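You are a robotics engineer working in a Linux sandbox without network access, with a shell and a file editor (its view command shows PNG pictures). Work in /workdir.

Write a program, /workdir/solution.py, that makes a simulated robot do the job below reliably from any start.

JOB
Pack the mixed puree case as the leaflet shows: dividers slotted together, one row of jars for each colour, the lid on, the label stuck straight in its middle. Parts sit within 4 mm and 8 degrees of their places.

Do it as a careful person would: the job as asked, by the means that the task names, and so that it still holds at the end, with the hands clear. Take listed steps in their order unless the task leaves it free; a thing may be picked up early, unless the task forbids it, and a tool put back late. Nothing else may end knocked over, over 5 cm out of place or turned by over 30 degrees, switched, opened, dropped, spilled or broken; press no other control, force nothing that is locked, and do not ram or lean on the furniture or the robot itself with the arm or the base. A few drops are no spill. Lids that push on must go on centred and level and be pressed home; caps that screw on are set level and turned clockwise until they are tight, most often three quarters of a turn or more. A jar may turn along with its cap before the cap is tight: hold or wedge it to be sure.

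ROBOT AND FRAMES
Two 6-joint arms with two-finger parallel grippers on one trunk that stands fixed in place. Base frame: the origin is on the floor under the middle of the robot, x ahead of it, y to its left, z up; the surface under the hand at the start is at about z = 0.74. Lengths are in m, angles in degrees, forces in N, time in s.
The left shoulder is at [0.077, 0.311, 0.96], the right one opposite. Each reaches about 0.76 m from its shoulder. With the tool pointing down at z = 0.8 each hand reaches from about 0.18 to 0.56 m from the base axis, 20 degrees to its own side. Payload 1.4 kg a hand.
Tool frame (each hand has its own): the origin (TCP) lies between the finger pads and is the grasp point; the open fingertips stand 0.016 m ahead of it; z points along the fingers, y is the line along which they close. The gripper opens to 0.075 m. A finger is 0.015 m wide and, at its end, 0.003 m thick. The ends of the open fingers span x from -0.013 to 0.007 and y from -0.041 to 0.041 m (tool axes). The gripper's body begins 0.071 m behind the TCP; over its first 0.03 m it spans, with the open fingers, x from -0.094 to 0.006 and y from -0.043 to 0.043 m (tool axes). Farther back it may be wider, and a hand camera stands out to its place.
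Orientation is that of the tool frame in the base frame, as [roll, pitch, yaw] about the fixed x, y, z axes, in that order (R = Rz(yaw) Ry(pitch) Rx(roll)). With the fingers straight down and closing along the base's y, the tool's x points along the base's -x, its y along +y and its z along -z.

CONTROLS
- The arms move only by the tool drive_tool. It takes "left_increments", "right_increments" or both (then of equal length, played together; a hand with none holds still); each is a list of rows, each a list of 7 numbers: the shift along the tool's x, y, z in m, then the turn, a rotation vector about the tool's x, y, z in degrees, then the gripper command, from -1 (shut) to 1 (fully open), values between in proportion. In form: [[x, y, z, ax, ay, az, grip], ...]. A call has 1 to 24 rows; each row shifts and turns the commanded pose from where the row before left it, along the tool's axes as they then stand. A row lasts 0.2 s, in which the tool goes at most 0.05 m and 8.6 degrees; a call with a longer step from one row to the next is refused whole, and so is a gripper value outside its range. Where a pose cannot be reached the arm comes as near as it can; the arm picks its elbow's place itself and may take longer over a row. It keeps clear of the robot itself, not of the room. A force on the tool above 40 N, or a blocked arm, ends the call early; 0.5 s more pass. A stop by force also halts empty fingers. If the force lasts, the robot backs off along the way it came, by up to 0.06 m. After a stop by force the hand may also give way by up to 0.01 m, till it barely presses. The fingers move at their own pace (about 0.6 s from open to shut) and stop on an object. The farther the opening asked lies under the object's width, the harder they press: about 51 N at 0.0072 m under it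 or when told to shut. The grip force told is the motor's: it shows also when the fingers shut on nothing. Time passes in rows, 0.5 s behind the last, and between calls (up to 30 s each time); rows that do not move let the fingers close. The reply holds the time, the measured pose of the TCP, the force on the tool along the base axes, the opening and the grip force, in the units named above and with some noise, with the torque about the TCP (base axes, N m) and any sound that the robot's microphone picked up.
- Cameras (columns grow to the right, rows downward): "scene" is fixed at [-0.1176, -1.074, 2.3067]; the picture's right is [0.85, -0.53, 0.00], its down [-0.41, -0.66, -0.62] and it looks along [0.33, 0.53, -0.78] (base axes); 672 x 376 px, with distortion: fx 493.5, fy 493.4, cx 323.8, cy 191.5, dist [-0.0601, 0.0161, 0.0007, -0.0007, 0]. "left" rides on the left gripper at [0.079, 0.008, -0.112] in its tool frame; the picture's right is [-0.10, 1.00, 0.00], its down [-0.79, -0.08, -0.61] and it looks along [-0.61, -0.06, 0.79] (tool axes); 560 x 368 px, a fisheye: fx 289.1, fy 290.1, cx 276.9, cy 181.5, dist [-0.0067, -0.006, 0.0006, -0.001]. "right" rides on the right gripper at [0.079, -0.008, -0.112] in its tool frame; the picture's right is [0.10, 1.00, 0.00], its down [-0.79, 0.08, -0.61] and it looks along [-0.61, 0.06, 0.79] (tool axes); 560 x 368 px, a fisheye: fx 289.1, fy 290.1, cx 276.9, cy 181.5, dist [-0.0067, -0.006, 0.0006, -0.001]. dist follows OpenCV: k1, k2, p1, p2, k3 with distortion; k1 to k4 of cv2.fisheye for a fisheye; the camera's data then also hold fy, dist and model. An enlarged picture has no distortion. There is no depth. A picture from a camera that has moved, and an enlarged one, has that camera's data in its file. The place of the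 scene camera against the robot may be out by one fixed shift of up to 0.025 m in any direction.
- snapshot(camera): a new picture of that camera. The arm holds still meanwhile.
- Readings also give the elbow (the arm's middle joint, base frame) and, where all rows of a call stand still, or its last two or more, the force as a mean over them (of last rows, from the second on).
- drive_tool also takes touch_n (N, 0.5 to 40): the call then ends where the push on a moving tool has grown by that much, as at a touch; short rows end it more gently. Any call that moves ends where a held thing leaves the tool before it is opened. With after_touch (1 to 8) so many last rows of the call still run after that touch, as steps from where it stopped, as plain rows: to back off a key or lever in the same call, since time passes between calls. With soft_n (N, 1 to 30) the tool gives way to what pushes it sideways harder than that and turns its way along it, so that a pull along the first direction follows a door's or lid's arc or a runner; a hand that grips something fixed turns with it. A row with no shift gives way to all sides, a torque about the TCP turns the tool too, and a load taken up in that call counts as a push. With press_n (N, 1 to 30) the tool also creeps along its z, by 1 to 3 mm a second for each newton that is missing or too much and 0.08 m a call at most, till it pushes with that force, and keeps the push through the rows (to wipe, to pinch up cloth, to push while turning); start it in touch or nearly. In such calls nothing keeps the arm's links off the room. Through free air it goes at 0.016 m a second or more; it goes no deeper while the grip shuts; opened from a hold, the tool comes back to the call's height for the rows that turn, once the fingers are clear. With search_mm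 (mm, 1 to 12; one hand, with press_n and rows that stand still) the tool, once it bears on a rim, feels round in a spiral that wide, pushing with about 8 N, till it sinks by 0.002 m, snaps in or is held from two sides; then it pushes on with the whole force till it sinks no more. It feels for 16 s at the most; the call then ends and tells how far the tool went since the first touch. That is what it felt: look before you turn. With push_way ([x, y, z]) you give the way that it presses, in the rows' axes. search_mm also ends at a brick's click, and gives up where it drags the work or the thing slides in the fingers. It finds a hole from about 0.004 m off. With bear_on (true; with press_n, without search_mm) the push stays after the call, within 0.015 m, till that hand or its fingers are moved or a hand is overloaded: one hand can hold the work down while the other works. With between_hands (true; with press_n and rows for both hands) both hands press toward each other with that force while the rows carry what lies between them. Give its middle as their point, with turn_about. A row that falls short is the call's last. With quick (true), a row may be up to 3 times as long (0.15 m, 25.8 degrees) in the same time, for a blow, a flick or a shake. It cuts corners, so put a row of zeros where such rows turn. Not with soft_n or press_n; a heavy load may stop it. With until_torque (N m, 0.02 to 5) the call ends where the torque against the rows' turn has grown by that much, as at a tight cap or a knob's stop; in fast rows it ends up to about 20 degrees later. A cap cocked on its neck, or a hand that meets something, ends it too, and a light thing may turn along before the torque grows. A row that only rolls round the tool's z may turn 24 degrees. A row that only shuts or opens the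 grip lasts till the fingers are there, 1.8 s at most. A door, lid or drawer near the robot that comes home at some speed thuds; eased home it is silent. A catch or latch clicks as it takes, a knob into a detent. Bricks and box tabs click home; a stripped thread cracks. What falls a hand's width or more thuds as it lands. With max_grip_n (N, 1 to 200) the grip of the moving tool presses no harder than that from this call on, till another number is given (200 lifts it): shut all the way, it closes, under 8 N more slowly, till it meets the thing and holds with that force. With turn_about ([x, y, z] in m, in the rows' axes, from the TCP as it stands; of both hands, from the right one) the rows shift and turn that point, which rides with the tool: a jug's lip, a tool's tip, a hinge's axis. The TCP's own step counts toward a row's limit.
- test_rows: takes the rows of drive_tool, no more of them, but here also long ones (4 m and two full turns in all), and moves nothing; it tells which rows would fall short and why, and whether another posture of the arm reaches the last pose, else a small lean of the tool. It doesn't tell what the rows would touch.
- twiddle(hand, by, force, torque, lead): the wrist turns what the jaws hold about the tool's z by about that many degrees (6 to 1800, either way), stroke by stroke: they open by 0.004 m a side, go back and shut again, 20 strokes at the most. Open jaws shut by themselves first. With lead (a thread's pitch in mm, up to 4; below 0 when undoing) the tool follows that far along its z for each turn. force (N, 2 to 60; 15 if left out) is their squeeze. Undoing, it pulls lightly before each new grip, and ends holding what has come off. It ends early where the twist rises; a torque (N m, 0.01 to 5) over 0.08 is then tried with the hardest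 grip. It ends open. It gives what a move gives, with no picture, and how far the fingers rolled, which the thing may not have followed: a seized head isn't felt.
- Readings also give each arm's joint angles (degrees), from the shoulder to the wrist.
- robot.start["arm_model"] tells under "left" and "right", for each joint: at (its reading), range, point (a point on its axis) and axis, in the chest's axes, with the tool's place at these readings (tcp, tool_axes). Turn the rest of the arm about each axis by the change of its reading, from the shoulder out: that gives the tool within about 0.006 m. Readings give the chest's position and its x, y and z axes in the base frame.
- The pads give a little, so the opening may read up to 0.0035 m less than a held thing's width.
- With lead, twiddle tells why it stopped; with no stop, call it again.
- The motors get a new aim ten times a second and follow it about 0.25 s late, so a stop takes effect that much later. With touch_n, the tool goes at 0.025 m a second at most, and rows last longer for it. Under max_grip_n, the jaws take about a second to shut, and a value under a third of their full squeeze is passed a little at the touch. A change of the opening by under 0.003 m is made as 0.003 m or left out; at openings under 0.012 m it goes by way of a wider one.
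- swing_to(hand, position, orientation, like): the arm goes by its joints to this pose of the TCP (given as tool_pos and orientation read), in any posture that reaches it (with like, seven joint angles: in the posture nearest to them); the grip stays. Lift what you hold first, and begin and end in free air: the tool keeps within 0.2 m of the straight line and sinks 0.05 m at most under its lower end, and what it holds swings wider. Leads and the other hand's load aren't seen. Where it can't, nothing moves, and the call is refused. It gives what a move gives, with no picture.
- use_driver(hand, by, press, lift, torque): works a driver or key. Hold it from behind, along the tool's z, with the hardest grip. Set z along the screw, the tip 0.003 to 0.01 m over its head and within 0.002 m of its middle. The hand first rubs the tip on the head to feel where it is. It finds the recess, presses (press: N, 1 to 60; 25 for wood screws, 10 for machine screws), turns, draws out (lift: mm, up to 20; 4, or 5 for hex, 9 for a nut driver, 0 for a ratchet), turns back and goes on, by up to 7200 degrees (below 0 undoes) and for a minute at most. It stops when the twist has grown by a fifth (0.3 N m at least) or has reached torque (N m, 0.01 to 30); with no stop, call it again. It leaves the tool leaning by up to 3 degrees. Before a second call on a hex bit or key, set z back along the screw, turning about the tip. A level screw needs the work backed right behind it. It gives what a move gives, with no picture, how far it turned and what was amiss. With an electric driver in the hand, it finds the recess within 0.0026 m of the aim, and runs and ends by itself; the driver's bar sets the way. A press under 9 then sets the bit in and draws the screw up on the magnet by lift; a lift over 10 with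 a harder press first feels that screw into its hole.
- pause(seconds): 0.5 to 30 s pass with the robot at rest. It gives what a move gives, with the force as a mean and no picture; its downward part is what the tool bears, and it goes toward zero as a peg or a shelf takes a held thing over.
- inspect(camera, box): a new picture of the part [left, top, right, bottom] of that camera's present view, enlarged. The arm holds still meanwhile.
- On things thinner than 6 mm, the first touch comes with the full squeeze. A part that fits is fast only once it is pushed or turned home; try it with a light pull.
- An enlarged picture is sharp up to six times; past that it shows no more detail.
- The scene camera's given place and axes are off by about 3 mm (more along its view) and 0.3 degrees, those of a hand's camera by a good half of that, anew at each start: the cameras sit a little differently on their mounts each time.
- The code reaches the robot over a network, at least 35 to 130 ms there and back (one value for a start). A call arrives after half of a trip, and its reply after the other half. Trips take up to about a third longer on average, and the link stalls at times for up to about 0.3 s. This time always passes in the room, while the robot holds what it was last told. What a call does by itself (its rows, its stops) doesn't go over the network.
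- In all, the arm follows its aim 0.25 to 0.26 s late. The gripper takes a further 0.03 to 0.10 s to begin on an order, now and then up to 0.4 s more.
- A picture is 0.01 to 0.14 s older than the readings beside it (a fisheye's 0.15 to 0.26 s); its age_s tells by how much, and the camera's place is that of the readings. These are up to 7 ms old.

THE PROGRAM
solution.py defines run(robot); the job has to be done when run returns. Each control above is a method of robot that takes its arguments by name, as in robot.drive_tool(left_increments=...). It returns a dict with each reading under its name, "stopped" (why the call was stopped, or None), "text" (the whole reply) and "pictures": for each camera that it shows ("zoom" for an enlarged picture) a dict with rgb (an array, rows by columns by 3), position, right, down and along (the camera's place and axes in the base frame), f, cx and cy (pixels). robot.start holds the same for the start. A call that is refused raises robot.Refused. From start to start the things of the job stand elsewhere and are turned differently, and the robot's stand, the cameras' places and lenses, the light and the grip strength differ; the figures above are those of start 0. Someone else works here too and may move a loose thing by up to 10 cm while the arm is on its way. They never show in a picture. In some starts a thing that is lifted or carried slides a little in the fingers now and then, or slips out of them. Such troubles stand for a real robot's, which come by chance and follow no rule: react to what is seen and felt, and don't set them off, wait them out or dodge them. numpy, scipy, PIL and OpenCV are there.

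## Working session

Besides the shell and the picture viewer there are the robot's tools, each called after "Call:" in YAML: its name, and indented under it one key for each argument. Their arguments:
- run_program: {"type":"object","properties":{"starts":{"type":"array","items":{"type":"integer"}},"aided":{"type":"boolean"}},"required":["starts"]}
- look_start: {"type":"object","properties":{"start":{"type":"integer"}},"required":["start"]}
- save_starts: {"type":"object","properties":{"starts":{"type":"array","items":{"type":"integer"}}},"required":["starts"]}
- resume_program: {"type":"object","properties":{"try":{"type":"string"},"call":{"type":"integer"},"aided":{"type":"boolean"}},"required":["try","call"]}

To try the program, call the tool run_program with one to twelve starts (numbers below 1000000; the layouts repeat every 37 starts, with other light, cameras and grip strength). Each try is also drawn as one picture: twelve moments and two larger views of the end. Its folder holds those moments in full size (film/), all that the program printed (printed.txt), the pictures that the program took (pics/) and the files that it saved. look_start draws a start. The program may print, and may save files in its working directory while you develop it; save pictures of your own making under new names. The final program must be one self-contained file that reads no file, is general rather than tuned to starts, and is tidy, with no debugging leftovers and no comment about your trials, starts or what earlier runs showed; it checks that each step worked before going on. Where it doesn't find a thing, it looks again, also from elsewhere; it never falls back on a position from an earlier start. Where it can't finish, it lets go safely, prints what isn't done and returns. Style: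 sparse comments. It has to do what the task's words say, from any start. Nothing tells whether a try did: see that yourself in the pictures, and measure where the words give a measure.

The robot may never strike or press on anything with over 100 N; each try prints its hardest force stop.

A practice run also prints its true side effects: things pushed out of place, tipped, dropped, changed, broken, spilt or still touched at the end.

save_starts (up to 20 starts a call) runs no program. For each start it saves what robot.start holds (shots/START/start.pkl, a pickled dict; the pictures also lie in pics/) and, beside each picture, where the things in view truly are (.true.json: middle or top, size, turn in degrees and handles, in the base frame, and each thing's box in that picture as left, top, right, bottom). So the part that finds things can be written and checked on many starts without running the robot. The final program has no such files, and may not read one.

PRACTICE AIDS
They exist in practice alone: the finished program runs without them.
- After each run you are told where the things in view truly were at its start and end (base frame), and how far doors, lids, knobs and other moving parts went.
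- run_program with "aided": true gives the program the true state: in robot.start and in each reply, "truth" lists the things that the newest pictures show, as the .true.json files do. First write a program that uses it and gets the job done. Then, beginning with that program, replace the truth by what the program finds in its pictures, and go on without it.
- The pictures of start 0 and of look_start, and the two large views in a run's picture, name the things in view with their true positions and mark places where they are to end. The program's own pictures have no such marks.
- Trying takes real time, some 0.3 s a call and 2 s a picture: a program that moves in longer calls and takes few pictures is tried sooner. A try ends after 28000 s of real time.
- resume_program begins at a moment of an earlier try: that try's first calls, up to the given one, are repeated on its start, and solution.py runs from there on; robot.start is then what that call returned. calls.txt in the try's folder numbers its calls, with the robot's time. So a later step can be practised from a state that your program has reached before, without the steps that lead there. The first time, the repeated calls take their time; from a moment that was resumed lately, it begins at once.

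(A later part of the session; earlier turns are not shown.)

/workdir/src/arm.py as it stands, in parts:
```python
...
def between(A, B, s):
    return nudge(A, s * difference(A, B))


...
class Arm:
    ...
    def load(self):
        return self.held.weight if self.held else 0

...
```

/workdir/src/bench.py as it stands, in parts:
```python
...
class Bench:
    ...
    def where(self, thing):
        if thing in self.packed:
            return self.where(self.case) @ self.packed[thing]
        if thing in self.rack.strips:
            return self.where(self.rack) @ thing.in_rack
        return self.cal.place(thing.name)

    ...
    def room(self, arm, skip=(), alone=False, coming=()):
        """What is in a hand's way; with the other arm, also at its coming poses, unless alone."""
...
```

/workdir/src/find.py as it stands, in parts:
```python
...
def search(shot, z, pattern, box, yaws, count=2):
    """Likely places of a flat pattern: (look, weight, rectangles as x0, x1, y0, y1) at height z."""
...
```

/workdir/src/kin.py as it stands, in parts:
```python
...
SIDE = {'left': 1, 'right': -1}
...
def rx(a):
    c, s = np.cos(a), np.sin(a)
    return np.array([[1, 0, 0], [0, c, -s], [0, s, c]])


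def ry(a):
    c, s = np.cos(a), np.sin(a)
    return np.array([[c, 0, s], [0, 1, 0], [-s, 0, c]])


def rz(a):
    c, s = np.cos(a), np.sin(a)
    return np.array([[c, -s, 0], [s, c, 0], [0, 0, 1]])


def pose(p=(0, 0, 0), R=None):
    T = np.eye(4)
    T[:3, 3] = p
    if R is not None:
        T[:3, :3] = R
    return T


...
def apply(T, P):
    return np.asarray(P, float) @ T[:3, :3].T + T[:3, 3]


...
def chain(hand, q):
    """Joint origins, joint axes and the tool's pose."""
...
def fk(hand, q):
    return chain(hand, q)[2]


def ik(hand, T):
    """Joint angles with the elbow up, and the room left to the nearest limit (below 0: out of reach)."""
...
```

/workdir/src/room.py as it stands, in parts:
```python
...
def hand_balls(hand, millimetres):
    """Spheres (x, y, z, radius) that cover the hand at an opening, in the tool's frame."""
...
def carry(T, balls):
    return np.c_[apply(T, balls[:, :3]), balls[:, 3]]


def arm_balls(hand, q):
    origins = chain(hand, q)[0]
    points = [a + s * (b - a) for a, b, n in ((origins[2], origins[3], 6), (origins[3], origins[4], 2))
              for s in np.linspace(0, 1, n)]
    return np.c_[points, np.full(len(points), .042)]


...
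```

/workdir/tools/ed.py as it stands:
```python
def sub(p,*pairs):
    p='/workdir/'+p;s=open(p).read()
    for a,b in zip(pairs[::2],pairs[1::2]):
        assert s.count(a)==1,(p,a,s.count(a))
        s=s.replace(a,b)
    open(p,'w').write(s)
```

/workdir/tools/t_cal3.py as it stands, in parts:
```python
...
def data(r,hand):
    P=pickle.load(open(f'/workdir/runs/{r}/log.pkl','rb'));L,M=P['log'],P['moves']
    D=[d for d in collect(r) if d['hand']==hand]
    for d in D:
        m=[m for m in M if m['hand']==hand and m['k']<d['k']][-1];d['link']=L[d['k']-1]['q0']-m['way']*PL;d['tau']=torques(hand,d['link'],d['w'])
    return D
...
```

```bash
cd /workdir; cat src/shift.py src/find.py; cat src/track.py
```

```text
def wall_grips():
    """The hand's poses on the top of the case's walls."""
    c = Case
    places = [(x, (c.B + c.OUTER[1]) / 2, 0) for x in (0, -c.PITCH, c.PITCH, -.09, .09)]
    places += [((c.A + c.OUTER[0]) / 2, y, np.pi / 2) for y in (0, -c.PITCH / 2, c.PITCH / 2, -.06, .06)]
    for (x, y, heading), F, back, tilt in product(places, (pose(), HALF_TURN), (0, np.pi), D([16, 5, 28, 40])):
        yield F @ pose([x, y, c.H - .013], aim(heading + back, tilt)) @ inv(TIP)


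class Shifting(Labelling):
    """Slides the case a little where the hands can't do all the work at its place."""

    def imagine(self, case):
        """A copy of what is known, with the case at another pose."""
        trial = copy(self)
        trial.cal, trial.standing, trial.packed = copy(self.cal), list(self.standing), dict(self.packed)
        trial.cal.x, trial.cal.P = self.cal.x.copy(), self.cal.P.copy()
        trial.cal.put('case', case)
        return trial

    def without_jars(self, case):
        trial = self.imagine(case)
        trial.standing = [thing for thing in self.standing if not isinstance(thing, Jar)]
        return trial

    def can_pick(self, jar, gone=()):
        P = self.where(jar)[:3, 3]
        return any(any(self.holds(arm, self.room(arm, [jar, *gone], True), P, WIDE_JAWS + .004)) for arm in self.arms.values())

    def shadowed(self, case, spare=0.):
        """The jars that the case would keep the hands from, at a pose or that much nearer to them."""
        jars = []
        for jar in self.standing:
            way = (self.where(jar) - case)[:3, 3]
            if isinstance(jar, Jar) and np.linalg.norm(way) < .3:
                trial = self.imagine(shifted(case, spare * way / np.linalg.norm(way)))
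                trial.margin += 5 * spare
                if not trial.can_pick(jar) and self.can_pick(jar, [self.case, *self.packed]):
                    jars.append(jar)
        return jars

    def workable(self, case, lid_holds, margin):
        """Whether all that is left to do can be done with the case at that pose."""
        trial, arm = self.without_jars(case), self.right
        trial.margin = margin
        for strip in self.strips:
            if strip not in trial.packed:
                if not (trial.strip_seats(strip, inv(arm.in_hand)) if arm.held is strip else trial.plan_strip(strip)):
                    return False
                trial.packed[strip] = self.seat(strip)
        if not (any(trial.lid_puts(arm.in_hand)) if arm.held is self.lid else any(trial.lid_plans(lid_holds))):
            return False
        for colour in Jar.HUES:
            jars = [jar for jar in self.jars if jar.colour == colour and jar not in self.packed]
            trial.packed.update(zip(jars, self.open_cells(colour)))
            for jar in jars:
                cell = trial.packed.pop(jar)
                if not any(trial.puts(cell)):
                    return False
                trial.packed[jar] = cell
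        return any(trial.label_plans(raised(case, Case.H + Lid.WALL)))

    def in_the_way(self, case):
        """The things that the case would meet on its way to a pose."""
        balls = np.concatenate([carry(between(self.where(self.case), case, s), outline_balls(Case.solids)) for s in (.25, .5, .75, 1)])
        met = []
        for thing in self.standing:
            T = self.where(thing)
            if isinstance(thing, Jar):
                if np.hypot(*(balls[:, :2] - T[:2, 3]).T).min() < .04:
                    met.append(thing)
            elif thing is not self.case:
                if (abs(apply(inv(T), balls[:, :3])[:, :2]) < thing.GROUND).all(1).any():
                    met.append(thing)
        return met

    def plan_shift(self, lid_holds):
        """The nearest pose of the case that suits, the jars in its way, and a hand's grip to slide it by."""
        C, load = self.where(self.case), sum(thing.weight for thing in self.packed)
        turns = range(-24, 25, 8) if load < .4 else [0]
        steps = np.array([0, .015, .03, .044, .06, .08, .1, .125, .15, .18])
        moves = [(np.hypot(dx, dy) / .04 + 1.5 * (np.hypot(dx, dy) > .045) + abs(turn) / 25, dx, dy, turn) for turn in turns
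                 for dx in np.r_[steps, -steps[1:]] for dy in (0, .03, -.03, .06, -.06, .1, -.1)]
        best = 99, None
        for cost, dx, dy, turn in sorted(moves)[1:]:
            if cost > best[0]:
                break
            T = pose(C[:3, 3] + [dx, dy, 0], rz(D(turn)) @ C[:3, :3])
            met = self.in_the_way(T)
            if cost + len(met) < best[0] and all(isinstance(thing, Jar) for thing in met) and self.workable(T, lid_holds, .1):
                met += [jar for jar in self.shadowed(T, .012) if jar not in met]
                if cost + len(met) < best[0] and all(self.can_pick(jar) for jar in met) and self.imagine(C).plan_slide(T, met):
                    best = cost + len(met), (T, met)
        return best[1]

    def plan_slide(self, case, gone=()):
        """A free hand and its grip on a wall for sliding the case to a pose."""
        C, load, plans = self.where(self.case), sum(thing.weight for thing in self.packed), []
        way = (inv(C) @ case)[:3, 3]
        for arm in self.arms.values():
            rooms = [trial.room(arm, gone, True) for trial in (self, self.imagine(case))]
            for G in wall_grips() if not arm.held else ():
                if all(self.reaches(arm, T @ G, .04) and self.fits(arm, room, T @ G, .02, .001) for T, room in zip((C, case), rooms)):
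                    lever = abs(np.cross(way, G[:3, 3])[2]) / (np.linalg.norm(way) + .001)
                    plans.append(((.3 + load) * lever / .03 + .2 / min(arm.solve(T @ G)[1] for T in (C, case)), arm, G))
        return min(plans, key=lambda plan: plan[0])[1:] if plans else None

    def clear_jar(self, jar, case):
        """Stand a jar where the case won't meet it."""
        picks, later = self.picks(jar), self.imagine(case)
        clear = later.free_spots(jar)
        spots = [P for P in self.free_spots(jar) if any((P == Q).all() for Q in clear)]
        for P in sorted(spots, key=lambda P: np.linalg.norm(P - self.where(jar)[:3, 3])):
            there = self.picks(jar, P)
            ways = [(picks[key][0] + there[key][0], key) for key in picks if key in there and not key[0].held]
            if ways and later.picks(jar, P):
                arm, tilt = key = min(ways, key=lambda way: way[0])[1]
                LOG('clear', jar.name, P * 1e3)
                self.lift_jar(arm, jar, picks[key][1], tilt)
                return self.stand_jar(arm, jar, P, there[key][1])
        raise Trouble(f'there is nowhere to put the {jar.name}')

    def slide_case(self, case):
        plan = self.plan_slide(case)
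        if plan is None:
            raise Trouble('there is no way to slide the case')
        arm, G = plan
        self.park(arm.partner)
        self.cal.loosen('case')
        self.circle(arm, self.case, [(0, 33, .24)])
        C = self.where(self.case)
        LOG('note', 'slide', arm.hand, C, case, G)
        arm.fingers(.02)
        self.travel(arm, raised(C @ G, .04))
        if not self.check(self.picture(arm), self.case, .35):
            raise Trouble('the case is not where it was')
        C = self.where(self.case)
        arm.line(C @ G, .006)
        arm.settle(C @ G, .0015)
        try:
            if not .001 < arm.fingers(0, 40, 4) < .012:
                raise Trouble('the fingers missed the wall of the case')
            arm.line(case @ G, .004)
            LOG('slid', arm.opening, arm.miss(case @ G)[0] * 1e3)
            arm.line(shifted(case @ G, np.clip(arm.miss(case @ G)[0], -.015, .015) * [1, 1, 0]), .003)
            LOG('slid', arm.miss(case @ G)[0] * 1e3)
        finally:
            arm.relax()
            arm.fingers(.02, rows=3)
            self.stand(self.case, arm.tool() @ inv(G))
        arm.line(raised(arm.tool(), .05), .008)
        arm.fingers(.075)
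        self.circle(arm, self.case, [(0, 33, .26), (25, 28, .22)])
        self.park(arm)

    def arrange(self):
        """See to it that the case stands where the hands can finish it."""
        holds = list(self.without_jars(pose()).lid_holds()) if self.lid in self.standing else []
        for _ in range(4):
            case = self.where(self.case)
            plan = (self.shadowed(case, .002) or not self.workable(case, holds, .07)) and self.plan_shift(holds)
            if not plan:
                return
            case, jars = plan
            for jar in jars:
                self.clear_jar(jar, case)
            self.slide_case(case)


TABLE = .74
CELL = .003


def floor_grid(z, box=(.1, .9, -.75, .75)):
    x, y = np.meshgrid(np.arange(box[0], box[1], CELL), np.arange(box[2], box[3], CELL), indexing='ij')
    return np.stack([x, y, np.full_like(x, z)], -1)


def peaks(score, count, apart):
    score = score.copy()
    for _ in range(count):
        i, j = np.unravel_index(np.argmax(score), score.shape)
        yield i, j, score[i, j]
        cv2.circle(score, (int(j), int(i)), int(apart / CELL), -9, -1)


def search(shot, z, pattern, box, yaws, count=2):
    """Likely places of a flat pattern: (look, weight, rectangles as x0, x1, y0, y1) at height z."""
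    P = floor_grid(z, box)
    maps = {}
    for look, _, _ in pattern:
        value, seen = shot.at(shot.colour(look), P)
        maps[look] = ((2 * value - 1) * seen).astype(np.float32)
    n = int(max(np.hypot(*np.abs(np.reshape(r, (2, 2))).max(1)) for _, _, rects in pattern for r in rects) / CELL) + 1
    u, v = np.mgrid[-n:n + 1, -n:n + 1] * CELL
    scores = []
    for yaw in yaws:
        x, y = u * np.cos(yaw) + v * np.sin(yaw), v * np.cos(yaw) - u * np.sin(yaw)
        kernels = dict.fromkeys(maps, 0)
        for look, weight, rects in pattern:
            inside = np.any([(x >= r[0]) & (x <= r[1]) & (y >= r[2]) & (y <= r[3]) for r in rects], 0)
            kernels[look] = kernels[look] + weight * inside / inside.sum()
        scores.append(sum(cv2.filter2D(maps[k], -1, kernels[k].astype(np.float32), borderType=cv2.BORDER_CONSTANT)
                          for k in maps))
    scores = np.array(scores) / sum(abs(weight) for _, weight, _ in pattern)
    return [(score, pose([*P[i, j, :2], TABLE], rz(yaws[np.argmax(scores[:, i, j])])))
            for i, j, score in peaks(scores.max(0), count, .05)]


def mirrored(*rects):
    return [r for x0, x1, y0, y1 in rects for r in ((x0, x1, y0, y1), (-x1, -x0, -y1, -y0))]


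CASE_PATTERN = [('tinted', 1, [(-.1, .1, -.07, .07)]),
                ('tinted', 1, mirrored((-.105, .105, .068, .079), (.095, .107, -.078, .078))),
                ('tinted', -1.5, mirrored((-.12, .12, .087, .1), (.116, .13, -.09, .09))),
                ('line', 1.5, mirrored((-.11, .11, .083, .089), (.113, .12, -.085, .085)))]
LID_PATTERN = [('brown', 1, [(-.12, .12, -.06, .06)]), ('teal', 2, mirrored((-.12, .12, .07, .09))),
               ('teal', -.5, mirrored((.13, .15, -.09, .09))), ('brown', -.7, mirrored((.13, .15, -.06, .06)))]
RACK = [(-.06, .115), (-.03, .115), (0, .0825), (.03, .0825), (.06, .0825)]
RACK_PATTERN = [('line', 2, [(-a, a, y - .002, y + .002) for y, a in RACK]),
                ('line', -1, [(-.08, .08, y + .008, y + .022) for y, _ in RACK[:4]]),
                ('brown', .5, [(-.075, .075, -.06, .06)]),
                ('line', -.7, mirrored((.09, .115, -.003, .003)) + [(s * .1 - .012, s * .1 + .012, y - .003, y + .003)
                                                                   for s in (1, -1) for y in (.03, .06)])]
LABEL_PATTERN = [('white', 1, [(-.035, .035, -.035, .035)]),
                 ('white', -1, mirrored((-.045, .045, .042, .052), (.042, .049, -.045, .045)))]


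def sample(img, uv):
    uv = np.asarray(uv, np.float32)
    flat = uv.reshape(-1, 2)
    pad = -len(flat) % 512
    flat = np.concatenate([flat, np.zeros((pad, 2), np.float32)]).reshape(-1, 512, 2)
    out = cv2.remap(img, flat, None, cv2.INTER_LINEAR, borderMode=cv2.BORDER_REPLICATE)
    out = out.reshape(-1, *img.shape[2:])
    return out[:len(out) - pad].reshape(*uv.shape[:-1], *img.shape[2:])


def edge(a, b, side, channel=0, width=0., step=.005):
    """Samples on a line: point, tangent, the way to the brighter side, channel, ridge width."""
    a, b = np.asarray(a, float), np.asarray(b, float)
    n = max(2, int(np.linalg.norm(b - a) / step))
    P = a + (b - a) * ((np.arange(n) + .5) / n)[:, None]
    rest = np.r_[(b - a) / np.linalg.norm(b - a), side, channel, width]
    return np.c_[P, np.tile(rest, (n, 1))]


def nudge(T, d):
    """Shift and turn a pose in its own frame."""
    return T @ pose(d[:3], rotmat(d[3:]))


def profiles(view, T, E, maps, free, reach):
    """Edge strength across each visible sample, and how a change of pose moves the sample."""
    P = E[:, :3]
    uv = view.project(apply(T, P))
    along = view.project(apply(T, P + 1e-4 * E[:, 3:6])) - uv
    across = view.project(apply(T, P + 1e-4 * E[:, 6:9])) - uv
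    along /= np.linalg.norm(along, axis=1, keepdims=True) + 1e-12
    normal = np.c_[-along[:, 1], along[:, 0]]
    scale = (normal * across).sum(1)
    normal *= np.where(scale < 0, -1, 1)[:, None]
    seen = (uv > 2).all(1) & (uv < [view.w - 3, view.h - 3]).all(1) & (sample(free, uv) > .99)
    seen &= apply(T, P)[:, 2] > .01
    E, P, uv, along, normal, scale = E[seen], P[seen], uv[seen], along[seen], normal[seen], abs(scale[seen])
    if len(E) < 4:
        return None
    offs = np.arange(-reach, reach + .1, .5)
    grid = uv[:, None] + offs[None, :, None] * normal[:, None]
    half = np.maximum(E[:, 10] * scale * 5e3, np.where(E[:, 10] > 0, .9, 0))[:, None, None] * normal[:, None]
    score = np.zeros(grid.shape[:2])
    for c, img in enumerate(maps):
        m = E[:, 9] == c
        if not m.any():
            continue
        n, t = normal[m, None], 1.5 * along[m, None]

        def rise(g):
            return sum(sample(img, g + n + k * t) - sample(img, g - n + k * t) for k in (-1, 0, 1)) / 3
        up, down = rise(grid[m] - half[m]), -rise(grid[m] + half[m])
        ridge = np.sqrt(np.maximum(up, 0) * np.maximum(down, 0))
        score[m] = np.where(E[m, 10:] > 0, ridge, up)
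    score *= sample(free, grid) > .99
    J = np.stack([((view.project(apply(nudge(T, d), P)) - uv) * normal).sum(1) for d in np.eye(6) * 1e-5], 1) / 1e-5
    return np.maximum(score, 0), J, seen


def track(view, T, E, maps, free, cov, strong=.25, noise=1., slack=1.):
    """Fit a model's pose in the camera to the picture's edges, given its likely pose and spread."""
    rng = np.random.default_rng(0)
    L = np.linalg.cholesky(cov + 1e-12 * np.eye(6))
    got = profiles(view, T, E, maps, free, 1)
    if got is None:
        return None
    spread = np.percentile(np.linalg.norm(got[1] @ L, axis=1), 80)
    reach = int(np.clip(3 * spread, 4, 40))
    z = np.zeros(6)
    if reach > 4:
        score, J, _ = profiles(view, T, E, maps, free, reach)
        score = np.minimum(score / strong, 1.5).astype(np.float32)
        pick = slice(None, None, max(1, len(J) // 120))
        score, A = score[pick], 2 * (J @ L)[pick]
        Z = rng.normal(size=(2500, 6)) * 1.3
        for blur in (reach / 8, reach / 12, reach / 18, 1., .7, .5):
            blur = max(blur, .5)
            soft = cv2.dilate(score, np.ones((1, 2 * int(blur * 1.5) + 1), np.uint8))
            soft = np.pad(cv2.GaussianBlur(soft, (0, 1), 2 * blur), ((0, 0), (1, 1)))
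            at = np.clip(np.rint(Z @ A.T).astype(int) + 2 * reach + 1, 0, 4 * reach + 2)
            value = soft[np.arange(len(A)), at].mean(1) - .004 * (Z ** 2).sum(1)
            best = Z[np.argsort(-value)[:50]]
            z = best[0]
            stir = np.linalg.cholesky(np.linalg.inv(A.T @ A / len(A) / (2 * blur) ** 2 * 6 + 4 * np.eye(6)))
            Z = np.r_[best, best[rng.integers(50, size=1500)] + rng.normal(size=(1500, 6)) @ stir.T]
    d = L @ z
    for reach, tol in ((4, 1.5), (3, 1.), (2, .7), (2, .7)):
        got = profiles(view, nudge(T, d), E, maps, free, reach + 1)
        if got is None:
            return None
        score, J, seen = got
        offs = np.arange(-reach - 1, reach + 1.1, .5)
        k = np.argmax((score * np.exp(-.5 * (offs / (1.5 * reach)) ** 2))[:, 1:-1], 1) + 1
        i = np.arange(len(k))
        for _ in range(2):
            k = np.clip(k + (score[i, k + 1] > score[i, k]) - 1 * (score[i, k - 1] > score[i, k]), 1, len(offs) - 2)
        a, b, c = score[i, k - 1], score[i, k], score[i, k + 1]
        miss = offs[k] + np.clip(.25 * (a - c) / np.minimum(a - 2 * b + c, -1e-9), -.5, .5)
        clear = np.clip(b / strong * 2 - .6, 0, 1) * (b >= np.maximum(a, c))
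        A, z0 = J @ L, np.linalg.solve(L, d)
        dz = np.zeros(6)
        for _ in range(5):
            w = clear / (1 + ((miss - A @ dz) / tol / slack) ** 2) ** 2 / noise ** 2
            H = A.T @ (w[:, None] * A) + np.eye(6)
            dz = np.linalg.solve(H, A.T @ (w * miss) - z0)
        d = L @ (z0 + dz)
    miss = miss - A @ dz
    good = np.zeros(len(E), bool)
    good[seen] = (clear > .5) & (abs(miss) < slack)
    info = J.T @ (w[:, None] * J)
    return {'T': nudge(T, d), 'info': info, 'pull': np.linalg.solve(info + 1e-3 * np.eye(6), J.T @ (w * miss)),
            'cov': L @ np.linalg.inv(H) @ L.T, 'good': good, 'seen': seen, 'shift': d, 'miss': miss,
            'share': good.sum() / seen.sum(), 'count': int(good.sum()), 'odd': np.linalg.norm(z0 + dz)}
```

```bash
cd /workdir; cat src/xp.py; python3 - <<'E'
import pickle,collections,re
d=pickle.load(open('runs/045_start0/data.pkl','rb'))
print(len(d), d[0].keys())
c=collections.Counter()
for x in d:
    m=re.search(r'row (\d+): ([^;]*);',x['text'])
    c[(x.get('body',False), m.group(2) if m else 'ok', (int(m.group(1))>1) if m else None)]+=1
for k,v in c.items(): print(k,v)
print(d[1]['text'][:600])
E
```

```text
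def run(robot):
    job = Bench(robot)
    job.jars = []
    rng = np.random.default_rng(1)
    data = []
    def rows_for(arm, poses):
        out, at = [], arm.cmd
        for T in poses:
            d = difference(at, T); at = T
            out.append([*map(float, d[:3]), *map(float, np.degrees(d[3:])), arm.grip])
        return out
    def rand(hand, P):
        for _ in range(200):
            R = pinch(radial(hand, P) + rng.uniform(-1.2, 1.2), rng.uniform(.4, 1.7), rng.uniform(-1.7, 1.7))
            T = pose(P - R @ [-.044, 0, -.12], R)
            if ik(hand, T)[1] > .1: return T
    for arm in job.arms.values(): arm.sync()
    for n in range(8):
        still, mover = (job.left, job.right) if n % 4 < 3 else (job.right, job.left)
        job.park(mover)
        while True:
            T = rand(still.hand, np.array([rng.uniform(.33, .48), rng.uniform(-.1, .1), rng.uniform(1.02, 1.08)]))
            if T is not None and T[2, 3] > .92: break
        try: job.travel(still, T)
        except Trouble as e: LOG('t', str(e)); continue
        k = 0
        while k < 40:
            O = chain(still.hand, still.q)[0]
            c = [O[3], O[4], apply(still.tool(), [-.044, 0, -.1]), still.tool()[:3, 3], apply(still.tool(), [.08, 0, -.12]), (O[2] + O[3]) / 2][rng.integers(6)]
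            u = rng.normal(size=3); u /= np.linalg.norm(u)
            A = rand(mover.hand, c + .3 * u)
            if A is None: continue
            poses = [shifted(A, -u * .012 * i) for i in range(24)]
            ok = [ik(mover.hand, P)[1] > .03 for P in poses] + [False]
            m = ok.index(False)
            if m < 14: continue
            k += 1
            r = robot.test_rows(**{mover.hand + '_increments': rows_for(mover, poses[:m])})
            data.append(dict(still=still.hand, q=still.q.copy(), qc=ik(still.hand, still.cmd)[0], poses=poses[:m], text=r['text']))
        job.park(still)
    for arm in job.arms.values():
        k = 0
        while k < 40:
            P = np.array([rng.uniform(.3, .45), rng.uniform(-.2, .3) * SIDE[arm.hand], rng.uniform(.85, 1.1)])
            A = rand(arm.hand, P)
            if A is None: continue
            u = np.array([1, rng.uniform(-.5, .5), 0])
            poses = [shifted(A, -u * .01 * i) for i in range(24)]
            m = ([ik(arm.hand, P)[1] > .03 for P in poses] + [False]).index(False)
            if m < 10: continue
            k += 1
            r = robot.test_rows(**{arm.hand + '_increments': rows_for(arm, poses[:m])})
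            data.append(dict(still=arm.partner.hand, q=arm.partner.q.copy(), poses=poses[:m], text=r['text'], body=True))
    pickle.dump(data, open('data.pkl', 'wb'))
400 dict_keys(['still', 'q', 'qc', 'poses', 'text'])
(False, "the arm would meet the robot's body", False) 42
(False, 'the arm would meet the other arm', True) 194
(False, 'the arm would meet the other arm', False) 74
(False, 'joint 4 at its end (1 is at the shoulder)', False) 8
(False, 'ok', None) 1
(False, 'joint 6 at its end (1 is at the shoulder)', False) 1
(True, 'ok', None) 38
(True, "the arm would meet the robot's body", True) 38
(True, 'joint 4 at its end (1 is at the shoulder)', False) 1
(True, 'the arm would meet the other arm', True) 3
right hand would fall short: row 11, 12, 13, 14, 15, 16, 17, 18, 19, 20 (row 11: the arm would meet the other arm; short by 0.006 m and 0.0 degrees; no clear posture reaches the last pose from here)
```

```bash
cd /workdir; cat tools/dev.py | head -30; cat tools/st.py; cat > tools/t_self.py <<'E'
import pickle,re,numpy as np
from dev import *
d=pickle.load(open('../runs/045_start0/data.pkl','rb'))
rows=[]
for x in d:
    m=re.search(r'row (\d+): ([^;]*); short by ([\d.]+) m and ([\d.]+)',x['text'])
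    if not m or int(m.group(1))==1: continue
    k=int(m.group(1)); s=float(m.group(3))
    mover='left' if x['still']=='right' else 'right'
    A,B=x['poses'][k-2],x['poses'][k-1]
    step=np.linalg.norm((A-B)[:3,3])
    T=between(B,A,min(s/step,1))
    rows.append((m.group(2),mover,ik(mover,T)[0],x['still'],x['q'],s,step))
pickle.dump(rows,open('/tmp/self.pkl','wb'))
import collections
print(collections.Counter(round(r[5],3) for r in rows))
def balls(h,q):
    return np.r_[carry(fk(h,q),hand_balls(h,75)),arm_balls(h,q)]
g=[]
for w,m,q,s,qs,sh,st in rows:
    if 'other' in w:
        a,b=balls(m,q),balls(s,qs)
        Dm=cdist(a[:,:3],b[:,:3])-a[:,3:]-b[:,3]
        i,j=np.unravel_index(Dm.argmin(),Dm.shape)
        g.append(Dm.min())
g=np.array(g)*1e3
print(np.percentile(g,[0,5,25,50,75,95,100]))
E
cd tools; OMP_NUM_THREADS=1 timeout 200 python3 t_self.py
```

```text
import sys,pickle,json,glob
import numpy as np,cv2
from PIL import Image
np.set_printoptions(precision=3,suppress=True,linewidth=200)
def load(*names):
    g={'LOG':lambda *a:None}
    exec(''.join(open(f'/workdir/src/{n}.py').read() for n in names),g)
    return g
def grid(ims,cols,out='/tmp/m.png',scale=1):
    ims=[cv2.resize(i,None,fx=scale,fy=scale,interpolation=cv2.INTER_AREA if scale<1 else cv2.INTER_CUBIC) if scale!=1 else i for i in ims]
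    ims=[np.dstack([i]*3) if i.ndim==2 else i for i in ims]
    h=max(i.shape[0] for i in ims);w=max(i.shape[1] for i in ims)
    W=np.zeros((h*((len(ims)+cols-1)//cols),w*cols,3),np.uint8)
    for k,i in enumerate(ims): W[k//cols*h:k//cols*h+i.shape[0],k%cols*w:k%cols*w+i.shape[1]]=np.clip(i,0,255)
    Image.fromarray(W).save(out)
def dots(im,uv,col=(255,0,255),s=1):
    for u,v in np.asarray(uv).reshape(-1,2):
        u=int(round((u+.5)*s-.5));v=int(round((v+.5)*s-.5))
        if 0<=u<im.shape[1] and 0<=v<im.shape[0]: im[v:v+2,u:u+2]=col
    return im
class FakeArm:
    def __init__(s,hand,mount): s.hand,s.mount,s.err,s.q,s.play,s.opening=hand,mount,np.zeros(18),np.zeros(6),np.zeros(6),.075
    def link(s): return s.q
    def moved_to(s,q): pass
    told_mount=np.eye(4)
def shots(g,path):
    L=pickle.load(open(path,'rb'));arms={};out=[]
    for e in L['log']:
        a=arms.setdefault(e['hand'],FakeArm(e['hand'],e['mount']));a.opening=e['opening'];a.q=e['link']
        s=g['Shot'](e['pic'],a);s.tag=e['tag'];out.append(s)
"state(run, file): a Job from a saved state, on the kinematic mock"
from sim import *
import sim
dbg=open('/workdir/src/dbg.py').read()
g['pickle']=pickle
exec(dbg[dbg.index('def load_state'):dbg.index('_run = run')],g)
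def state(run,name='state.pkl'):
    import re
    r=Fake(int(re.search(r'start(\d+)',run)[1])%37);job=g['load_state'](r,f'/workdir/runs/{run}/{name}');r.job=job
    for h,a in job.arms.items(): r.cmd[h]=a.cmd;r.q[h]=a.q;r.open[h]=a.opening
    return jobTraceback (most recent call last):
  File "/workdir/tools/t_self.py", line 12, in <module>
    T=between(B,A,min(s/step,1))
      ^^^^^^^
NameError: name 'between' is not defined
```

```bash
cd /workdir/tools; sed -i 's/^from dev import \*/from dev import *\nglobals().update(load(*"kin view track shot arm world find models room".split()))/' t_self.py; OMP_NUM_THREADS=1 timeout 200 python3 t_self.py
```

```text
Counter({0.013: 25, 0.012: 25, 0.006: 24, 0.01: 24, 0.009: 23, 0.004: 22, 0.011: 19, 0.008: 16, 0.005: 14, 0.014: 13, 0.007: 12, 0.003: 8, 0.015: 7, 0.016: 3})
[-32.706 -17.932  -2.901  11.679  25.956  54.121 127.57 ]
```

```bash
cd /workdir/tools; cat > t_self2.py <<'E'
import pickle,re,numpy as np
from dev import *
globals().update(load(*"kin view track shot arm world find models room".split()))
from scipy.optimize import least_squares
rows=[r for r in pickle.load(open('/tmp/self.pkl','rb')) if 'other' in r[0]]
def frames(h,q):
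    O,A,T=chain(h,q); return O,A,T
F=[(frames(m,q),frames(s,qs),SIDE[m],SIDE[s]) for w,m,q,s,qs,sh,st in rows]
S=np.linspace(0,1,7)[:,None]
def balls(f,side,p):
    O,A,T=f
    fore=O[2]+np.linspace(0,1,13)[:,None]*(O[3]-O[2])
    out=[np.c_[fore,np.linspace(p[0],p[1],13)]]
    out.append(np.c_[O[3]+S*(O[4]-O[3]),np.linspace(p[2],p[3],7)])
    for k in range(3):
        a=p[4+8*k:12+8*k]
        loc=a[:3]+S*(a[3:6]-a[:3]); loc[:,1]*=side
        out.append(np.c_[apply(T,loc),np.linspace(a[6],a[7],7)])
    return np.concatenate(out)
def gaps(p,who=False):
    g=[];w=[]
    for f1,f2,s1,s2 in F:
        a,b=balls(f1,s1,p),balls(f2,s2,p)
        Dm=cdist(a[:,:3],b[:,:3])-a[:,3:]-b[:,3]
        g.append(Dm.min()); w.append(np.unravel_index(Dm.argmin(),Dm.shape))
    return (np.array(g),w) if who else np.array(g)
p0=np.array([.045,.045,.045,.045, -.044,0,-.166,-.044,0,-.09,.05,.05, -.03,0,-.06,0,0,0,.05,.045, .03,0,-.13,.08,0,-.12,.025,.025])
r=least_squares(lambda p:np.r_[gaps(p),.05*(p-p0)],p0,loss='soft_l1',f_scale=.004,x_scale=.01,max_nfev=40)
g,w=gaps(r.x,True)
print(r.x[:4],r.x[4:].reshape(3,8),sep='\n')
print(np.percentile(g*1e3,[0,2,5,25,50,75,95,98,100]))
for i in np.argsort(-g)[:8]: print(i,round(g[i]*1e3),w[i])
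for i in np.argsort(g)[:5]: print(i,round(g[i]*1e3),w[i])
E
OMP_NUM_THREADS=1 timeout 500 python3 t_self2.py
```

```text
[0.092 0.018 0.064 0.031]
[[-0.055  0.014 -0.163 -0.102 -0.014 -0.062  0.064  0.01 ]
 [ 0.006 -0.101 -0.083 -0.015 -0.013  0.001 -0.032  0.026]
 [ 0.037  0.019 -0.145  0.106 -0.015 -0.109  0.001  0.006]]
[-69.171 -35.629 -28.057  -7.71   -0.379   8.746  29.505  42.517  77.136]
194 77 (np.int64(20), np.int64(0))
154 53 (np.int64(20), np.int64(33))
162 53 (np.int64(13), np.int64(33))
166 50 (np.int64(20), np.int64(33))
27 42 (np.int64(13), np.int64(24))
173 42 (np.int64(26), np.int64(0))
64 34 (np.int64(20), np.int64(26))
29 33 (np.int64(13), np.int64(33))
140 -69 (np.int64(13), np.int64(4))
39 -61 (np.int64(23), np.int64(23))
38 -44 (np.int64(13), np.int64(21))
47 -37 (np.int64(20), np.int64(2))
112 -35 (np.int64(33), np.int64(0))
```

```bash
cd /workdir/tools; cat > t_self2.py <<'E'
import pickle,re,numpy as np,sys
from dev import *
globals().update(load(*"kin view track shot arm world find models room".split()))
from scipy.optimize import least_squares
rows=[r for r in pickle.load(open('/tmp/self.pkl','rb')) if 'other' in r[0]]
def frames(h,q):
    O,A,T=chain(h,q)
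    R0=rz(q[0]); Rf=R0@ry(q[1]+q[2]-np.pi/2); R4=R0@ry(q[1]+q[2]+q[3]-np.pi)
    return np.array([pose(O[1],R0@ry(q[1])),pose(O[2],Rf),pose(O[4],R4),pose(O[4],R4@rx(q[4]-np.pi/2)),T]),SIDE[h]
F1=np.array([frames(m,q)[0] for w,m,q,s,qs,sh,st in rows]);F2=np.array([frames(s,qs)[0] for w,m,q,s,qs,sh,st in rows])
S1=np.array([SIDE[r[1]] for r in rows])
# capsules: link, a, b, r, n, mirrored
C=[(0,(0,0,0),(0,0,.264),.045,9),(1,(0,0,0),(.05,0,.06),.045,3),(1,(.05,0,.06),(.245,0,.06),.04,8),(2,(0,0,.074),(.05,0,.04),.04,3),(2,(.03,0,0),(.07,0,0),.04,2),(2,(-.03,0,0),(-.04,0,0),.03,2),
   (4,(-.044,0,-.166),(-.044,0,-.11),.04,3),(4,(-.07,-.04,-.085),(-.07,.04,-.085),.03,3),(4,(-.02,-.04,-.085),(-.02,.04,-.085),.03,3),(4,(-.03,.045,-.05),(0,.04,.008),.018,4),(4,(-.03,-.045,-.05),(0,-.04,.008),.018,4),(4,(.02,0,-.135),(.085,0,-.12),.03,3)]
p0=np.concatenate([[*a,*b,r] for _,a,b,r,n in C])
names=np.concatenate([[k]*c[4] for k,c in enumerate(C)])
def balls(F,p):
    P=[];R=[]
    for c,a in zip(C,p.reshape(-1,7)):
        loc=a[:3]+np.linspace(0,1,c[4])[:,None]*(a[3:6]-a[:3])
        P.append(np.einsum('nij,kj->nki',F[:,c[0],:3,:3],loc)+F[:,c[0],None,:3,3]);R+=[a[6]]*c[4]
    return np.concatenate(P,1),np.array(R)
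def gaps(p,who=False,soft=0):
    (a,r),(b,_)=balls(F1,p),balls(F2,p)
    Dm=(np.sqrt(np.maximum((a*a).sum(2)[:,:,None]+(b*b).sum(2)[:,None]-2*a@b.transpose(0,2,1),0))-r[:,None]-r).reshape(len(a),-1)
    g=Dm.min(1)
    if soft: 
        w=np.exp(-(Dm-g[:,None])/soft); g=(w*Dm).sum(1)/w.sum(1)
    return (g,np.c_[names[Dm.argmin(1)//len(r)],names[Dm.argmin(1)%len(r)]]) if who else g
print(np.percentile(gaps(p0)*1e3,[0,2,5,25,50,75,95,98,100]))
p=p0
for soft,reg in ((.006,.5),(.002,.25)):
    p=least_squares(lambda p:np.r_[gaps(p,soft=soft),reg*(p-p0)],p,loss='soft_l1',f_scale=.006,x_scale=.01,max_nfev=15).x
g,w=gaps(p,True)
print(p.reshape(-1,7)*1e3)
print(np.percentile(g*1e3,[0,2,5,25,50,75,95,98,100]))
for i in np.argsort(-g)[:8]: print(i,round(g[i]*1e3),w[i],np.degrees(rows[i][2]).round())
for i in np.argsort(g)[:5]: print(i,round(g[i]*1e3),w[i],np.degrees(rows[i][2]).round())
E
OMP_NUM_THREADS=1 timeout 500 python3 t_self2.py
```

```text
[-50.454 -47.456 -40.621 -22.423 -12.344  -2.165  14.749  23.759  47.771]
[[  -0.832    1.346   -0.363   -0.276    0.096  263.699   43.12 ]
 [  -3.943  -13.155    0.246   46.06   -33.663   51.278   43.433]
 [  57.631   11.315   50.374  271.813    1.841   66.813   44.106]
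 [ -17.872   -6.406   79.141   65.161    2.787   22.506   35.723]
 [  35.275    0.202    0.431   72.227    3.603   -3.703   31.731]
 [ -22.863   -4.262    1.89   -30.485   15.259    3.726    6.665]
 [ -44.148   -0.514 -166.378  -24.929    5.677 -114.292   14.984]
 [ -87.692  -55.919  -56.313  -81.317   61.849  -56.735    9.982]
 [ -37.036  -28.129  -95.325  -17.15    64.338  -82.879    7.704]
 [ -27.219   68.695  -55.656   -6.671   35.62    11.953   10.38 ]
 [  -6.379  -63.842  -54.604   -6.993  -39.126   17.222    4.302]
 [  21.299   10.986 -133.952   91.423    4.836 -120.621   10.074]]
[-17.83  -13.433  -8.036  -2.544  -0.468   1.176   5.931   8.923  21.782]
173 22 [7 2] [-69. -12. 104.  48.  78. -36.]
162 11 [3 9] [ 33.  68.  82. -28. 119. -14.]
25 9 [3 7] [25. 34. 92. 43. 93. 86.]
74 9 [2 7] [ 36.  63.  89. -24. 118.  87.]
75 9 [ 3 10] [-15.  35. 139. -50. 111.  32.]
163 8 [ 3 11] [  45.   44.   97.    8.   80. -106.]
32 7 [4 2] [44. 18. 82. 59. 91. 75.]
170 6 [9 2] [ 48.   3. 106.   8.  81. -49.]
93 -18 [10  2] [-65.  -3.  75.  45. 106. -56.]
176 -16 [3 2] [ -51.    7.  100.   62.   53. -110.]
178 -16 [10  2] [-52. -13.  88.  46. 106.  64.]
193 -15 [7 2] [-62.  -7. 102.  44. 135.  42.]
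70 -13 [3 7] [ 24.  24. 105.  54.  90.   7.]
```

```bash
cd /workdir/tools; cat > e1.py <<'E'
from ed import sub
sub('src/room.py','''    origins = chain(hand, q)[0]
    points = [a + s * (b - a) for a, b, n in ((origins[2], origins[3], 6), (origins[3], origins[4], 2))
              for s in np.linspace(0, 1, n)]
    return np.c_[points, np.full(len(points), .042)]
''','''    """Spheres that cover the upper arm, the forearm and the wrist's motors."""
    (_, shoulder, elbow, wrist, cross, _), axes, _ = chain(hand, q)
    along = rz(q[0]) @ ry(q[1] + q[2] - np.pi / 2)[:, 0]
    limbs = [np.linspace(shoulder, elbow, 5)[1:], np.linspace(wrist - .2 * along, wrist + .015 * along, 6)]
    motors = [cross + .035 * axes[4], cross + .07 * axes[4], (wrist + cross) / 2 + .045 * axes[4]]
    return np.r_[np.c_[np.concatenate(limbs), [.044] * 10], np.c_[motors, [.035] * 3]]
''')
E
python3 e1.py; cat > t_self3.py <<'E'
import pickle,re,numpy as np,sys
from dev import *
globals().update(load(*"kin view track shot arm world find models room".split()))
R=pickle.load(open('/tmp/self.pkl','rb'))
def balls(h,q):
    return np.r_[carry(fk(h,q),hand_balls(h,75)),arm_balls(h,q)]
g=[]
for w,m,q,s,qs,sh,st in R:
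    if 'other' in w:
        a,b=balls(m,q),balls(s,qs)
        g.append((cdist(a[:,:3],b[:,:3])-a[:,3:]-b[:,3]).min())
print(np.percentile(np.array(g)*1e3,[0,5,25,50,75,95,98,100]))
for l,r in ([[-59,55,71,18,140,-48],[7,4,83,77,110,52]],):
    a,b=balls('left',np.radians(l)),balls('right',np.radians(r)); print((cdist(a[:,:3],b[:,:3])-a[:,3:]-b[:,3]).min())
B=[(m,q) for w,m,q,s,qs,sh,st in R if 'body' in w]+[('right',np.radians(q)) for q in ([55,52,136,-84,21,84],[61,48,132,-69,15,71])]
for m,q in B:
    b=balls(m,q); A=arm_balls(m,q); H=b[:-13]
    post=np.hypot(b[:,0],b[:,1])-b[:,3]; i=post.argmin()
    own=cdist(H[:-2,:3],A[:10,:3])-H[:-2,3:]-A[:10,3]
    sh=np.hypot(H[:,0]-.06,H[:,1]-.3*SIDE[m])-H[:,3]
    print(m[0],np.degrees(q).round().astype(int),'post %.0f'%(post[i]*1e3),(b[i,:3]*1e3).round().astype(int),i-len(b),'own %.0f sh %.0f'%(own.min()*1e3,sh.min()*1e3))
E
OMP_NUM_THREADS=1 timeout 500 python3 t_self3.py
```

```text
[-32.706 -18.041  -8.176  -0.026   6.95   17.73   22.657  51.654]
0.015414491183528549
l [-55 -23 146  56  89  49] post 146 [ 93 112 945] -155 own 54 sh 78
l [-44  34 138 -39  73  47] post 162 [178  45 817] -19 own 40 sh 259
l [-65  33 125  -4 134  12] post 136 [ 166   70 1122] -8 own 46 sh 226
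l [-70  42 117 -30 126  48] post 115 [ 152   48 1135] -9 own 58 sh 356
l [-57  22 132  23  92  65] post 78 [ 87  49 888] -19 own 53 sh 213
l [-58  23 120  23  71 -40] post 165 [ 179  108 1168] -8 own 59 sh 250
l [-77  41  90  -8 106   3] post 83 [ 120   39 1173] -9 own 47 sh 421
l [-32  14 147   5 101  73] post 180 [180  92 860] -19 own 55 sh 196
l [-55  20 136  15 126 105] post 157 [178  -8 832] -19 own 65 sh 236
l [-71  51  97  -3 106  21] post 112 [ 155   15 1119] -9 own 50 sh 353
l [-64  38 108  36 137 101] post 142 [ 173   68 1163] -9 own 61 sh 312
l [-72  57  72   8 101  19] post 108 [ 135   71 1104] -10 own 51 sh 437
l [-48  22 140  16  90 -46] post 189 [176  69 813] -119 own 51 sh 173
l [-46  12 146  -1 131   8] post 208 [ 184  171 1119] -7 own 45 sh 123
r [ 59  48  99   3  92 -93] post 161 [ 170 -115 1137] -10 own 48 sh 396
r [ 29 -35 137  73  87  34] post 234 [ 156 -174 1003] -121 own 36 sh 63
r [ 48  16 143 -39 108 -39] post 156 [171 -49 868] -19 own 40 sh 252
r [ 34  21 139   8  73 -55] post 190 [ 179 -115  839] -19 own 56 sh 198
r [ 52  35 149 -64  77 -91] post 158 [176  41 854] -19 own 63 sh 241
r [ 66  30 102  35  95 -52] post 79 [ 97  29 944] -19 own 53 sh 309
r [ 72  47  94  -8  81 -12] post 109 [ 151  -26 1142] -9 own 48 sh 389
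r [ 67  25 148 -49  79 -90] post 75 [ 80  55 879] -19 own 59 sh 243
r [ 81  48  69  52  61 -78] post 61 [ 103  -21 1171] -9 own 70 sh 426
r [ 54  29 142 -39  75 -37] post 158 [175 -44 787] -19 own 51 sh 258
r [  53   20  138   10   77 -114] post 152 [171  32 871] -19 own 55 sh 231
r [  3 -30 136  59 135   7] post 233 [ 186 -141  994] -373 own -5 sh 25
r [ 45   6 148   0 108  93] post 191 [169 -89 862] -121 own 58 sh 199
r [ 58  28 116  35  91  92] post 165 [ 176 -112 1191] -9 own 51 sh 283
r [75 47 92 20 63 48] post 95 [ 137  -23 1147] -9 own 36 sh 360
r [ 61  29 123  28  90 -61] post 67 [ 83 -33 888] -19 own 53 sh 236
r [ 19  -6 142  41  86  -6] post 260 [ 124 -277 1232] -9 own 24 sh 58
r [ 53  -4 139  38  83 -26] post 166 [145 -81 906] -157 own 58 sh 100
r [ 51  29 128 -23 139 -22] post 167 [179 -59 850] -19 own 33 sh 247
r [ 74  44 112  -9  31 -91] post 97 [ 136  -35 1134] -9 own 50 sh 359
r [ 56  24 132  19  80  12] post 173 [ 181 -119 1145] -8 own 50 sh 146
r [ 70 -13 135  59  61 -18] post 124 [ 133 -102 1130] -4 own -0 sh 47
r [ 75  35  90  11 128 -28] post 94 [ 135  -31 1174] -8 own 39 sh 356
r [ 66  35 105  24  37 -42] post 131 [ 159  -74 1179] -9 own 56 sh 297
r [ 55  52 136 -84  21  84] post 178 [ 191 -113 1123] -10 own -2 sh 213
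r [ 61  48 132 -69  15  71] post 155 [ 165 -111 1137] -10 own -13 sh 218
```

```bash
cd /workdir/tools; cat > t_self4.py <<'E'
import pickle,re,numpy as np,sys
from dev import *
globals().update(load(*"kin view track shot arm world find models room".split()))
R=pickle.load(open('/tmp/self.pkl','rb'))
B=[(m,q) for w,m,q,s,qs,sh,st in R if 'body' in w]
def box(b,x,y,z0,z1):
    d=np.c_[b[:,0]-x,abs(b[:,1])-y,np.maximum(z0-b[:,2],b[:,2]-z1)]
    return (np.linalg.norm(np.maximum(d,0),axis=1)+np.minimum(d.max(1),0)-b[:,3])
BB=[np.r_[carry(fk(m,q),hand_balls(m,75)),arm_balls(m,q)] for m,q in B]
for (m,q),b in zip(B,BB):
    A=b[-13:];H=b[:-15]
    own=(cdist(H[:,:3],A[:10,:3])-H[:,3:]-A[:10,3]).min()
    lo=b[:,2]-b[:,3]<.86
    k=np.argmin(np.where(lo,b[:,0]-b[:,3],9))
    p=box(b,.06,.06,0,2); i=p.argmin()
    print(m[0],np.degrees(q).round().astype(int),'low',(b[k]*1e3).round().astype(int) if lo.any() else '','post %.0f'%(p[i]*1e3),(b[i,:3]*1e3).round().astype(int),'own %.0f'%(own*1e3))
E
OMP_NUM_THREADS=1 timeout 500 python3 t_self4.py
```

```text
l [-55 -23 146  56  89  49] low  post 62 [ 93 112 945] own 54
l [-44  34 138 -39  73  47] low [178  45 817  22] post 96 [178  45 817] own 40
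l [-65  33 125  -4 134  12] low [178  81 813  22] post 58 [ 159   84 1162] own 46
l [-70  42 117 -30 126  48] low [152 -97 771  22] post 43 [ 127  115 1156] own 58
l [-57  22 132  23  92  65] low [ 97  50 876  20] post 5 [ 87  49 888] own 53
l [-58  23 120  23  71 -40] low [168  19 856   0] post 83 [ 166  130 1202] own 59
l [-77  41  90  -8 106   3] low [ 172 -128  869   22] post 16 [ 120   39 1173] own 47
l [-32  14 147   5 101  73] low [180  92 860  22] post 102 [180  92 860] own 55
l [-55  20 136  15 126 105] low [178  -8 832  22] post 94 [ 175  136 1153] own 65
l [-71  51  97  -3 106  21] low [153 -63 774  22] post 32 [ 132   86 1126] own 50
l [-64  38 108  36 137 101] low [174 -67 798  22] post 66 [ 140  135 1167] own 61
l [-72  57  72   8 101  19] low [ 177 -144  819   22] post 31 [ 135   71 1104] own 51
l [-48  22 140  16  90 -46] low [173 165 811   0] post 117 [176  69 813] own 51
l [-46  12 146  -1 131   8] low [175 211 858  22] post 123 [ 184  171 1119] own 45
r [ 59  48  99   3  92 -93] low [177 159 866  22] post 79 [ 170 -115 1137] own 48
r [ 29 -35 137  73  87  34] low  post 149 [ 156 -174 1003] own 36
r [ 48  16 143 -39 108 -39] low [171 -49 868  22] post 89 [171 -49 868] own 40
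r [ 34  21 139   8  73 -55] low [ 179 -115  839   22] post 109 [ 179 -115  839] own 56
r [ 52  35 149 -64  77 -91] low [176  41 854  22] post 94 [176  41 854] own 63
r [ 66  30 102  35  95 -52] low [165 127 858   0] post 15 [ 97  29 944] own 53
r [ 72  47  94  -8  81 -12] low [178  94 809  22] post 33 [ 127  -97 1140] own 48
r [ 67  25 148 -49  79 -90] low [ 80  55 879  22] post -2 [ 80  55 879] own 59
r [ 81  48  69  52  61 -78] low [162 147 858   0] post -2 [  92  -87 1138] own 70
r [ 54  29 142 -39  75 -37] low [175 -44 787  22] post 93 [175 -44 787] own 51
r [  53   20  138   10   77 -114] low [171  32 871  22] post 89 [171  32 871] own 55
r [  3 -30 136  59 135   7] low  post 150 [ 186 -141  994] own -5
r [ 45   6 148   0 108  93] low [177 -95 859   0] post 113 [169 -89 862] own 58
r [ 58  28 116  35  91  92] low [172 -32 851   0] post 83 [ 176 -112 1191] own 51
r [75 47 92 20 63 48] low [200 137 893  40] post 23 [ 117  -96 1141] own 36
r [ 61  29 123  28  90 -61] low [ 92 -33 876  20] post 1 [ 83 -33 888] own 53
r [ 19  -6 142  41  86  -6] low [ 209 -203  858    0] post 183 [ 124 -277 1232] own 24
r [ 53  -4 139  38  83 -26] low [162 -94 854   0] post 87 [145 -81 906] own 58
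r [ 51  29 128 -23 139 -22] low [179 -59 850  22] post 97 [179 -59 850] own 33
r [ 74  44 112  -9  31 -91] low [171  83 890  40] post 28 [ 116 -105 1151] own 50
r [ 56  24 132  19  80  12] low [ 185 -188  881   22] post 89 [ 171 -134 1184] own 50
r [ 70 -13 135  59  61 -18] low  post 41 [ 133 -102 1130] own -0
r [ 75  35  90  11 128 -28] low  post 14 [ 92  77 948] own 39
r [ 66  35 105  24  37 -42] low [174  -2 839  22] post 56 [ 159  -74 1179] own 56
```

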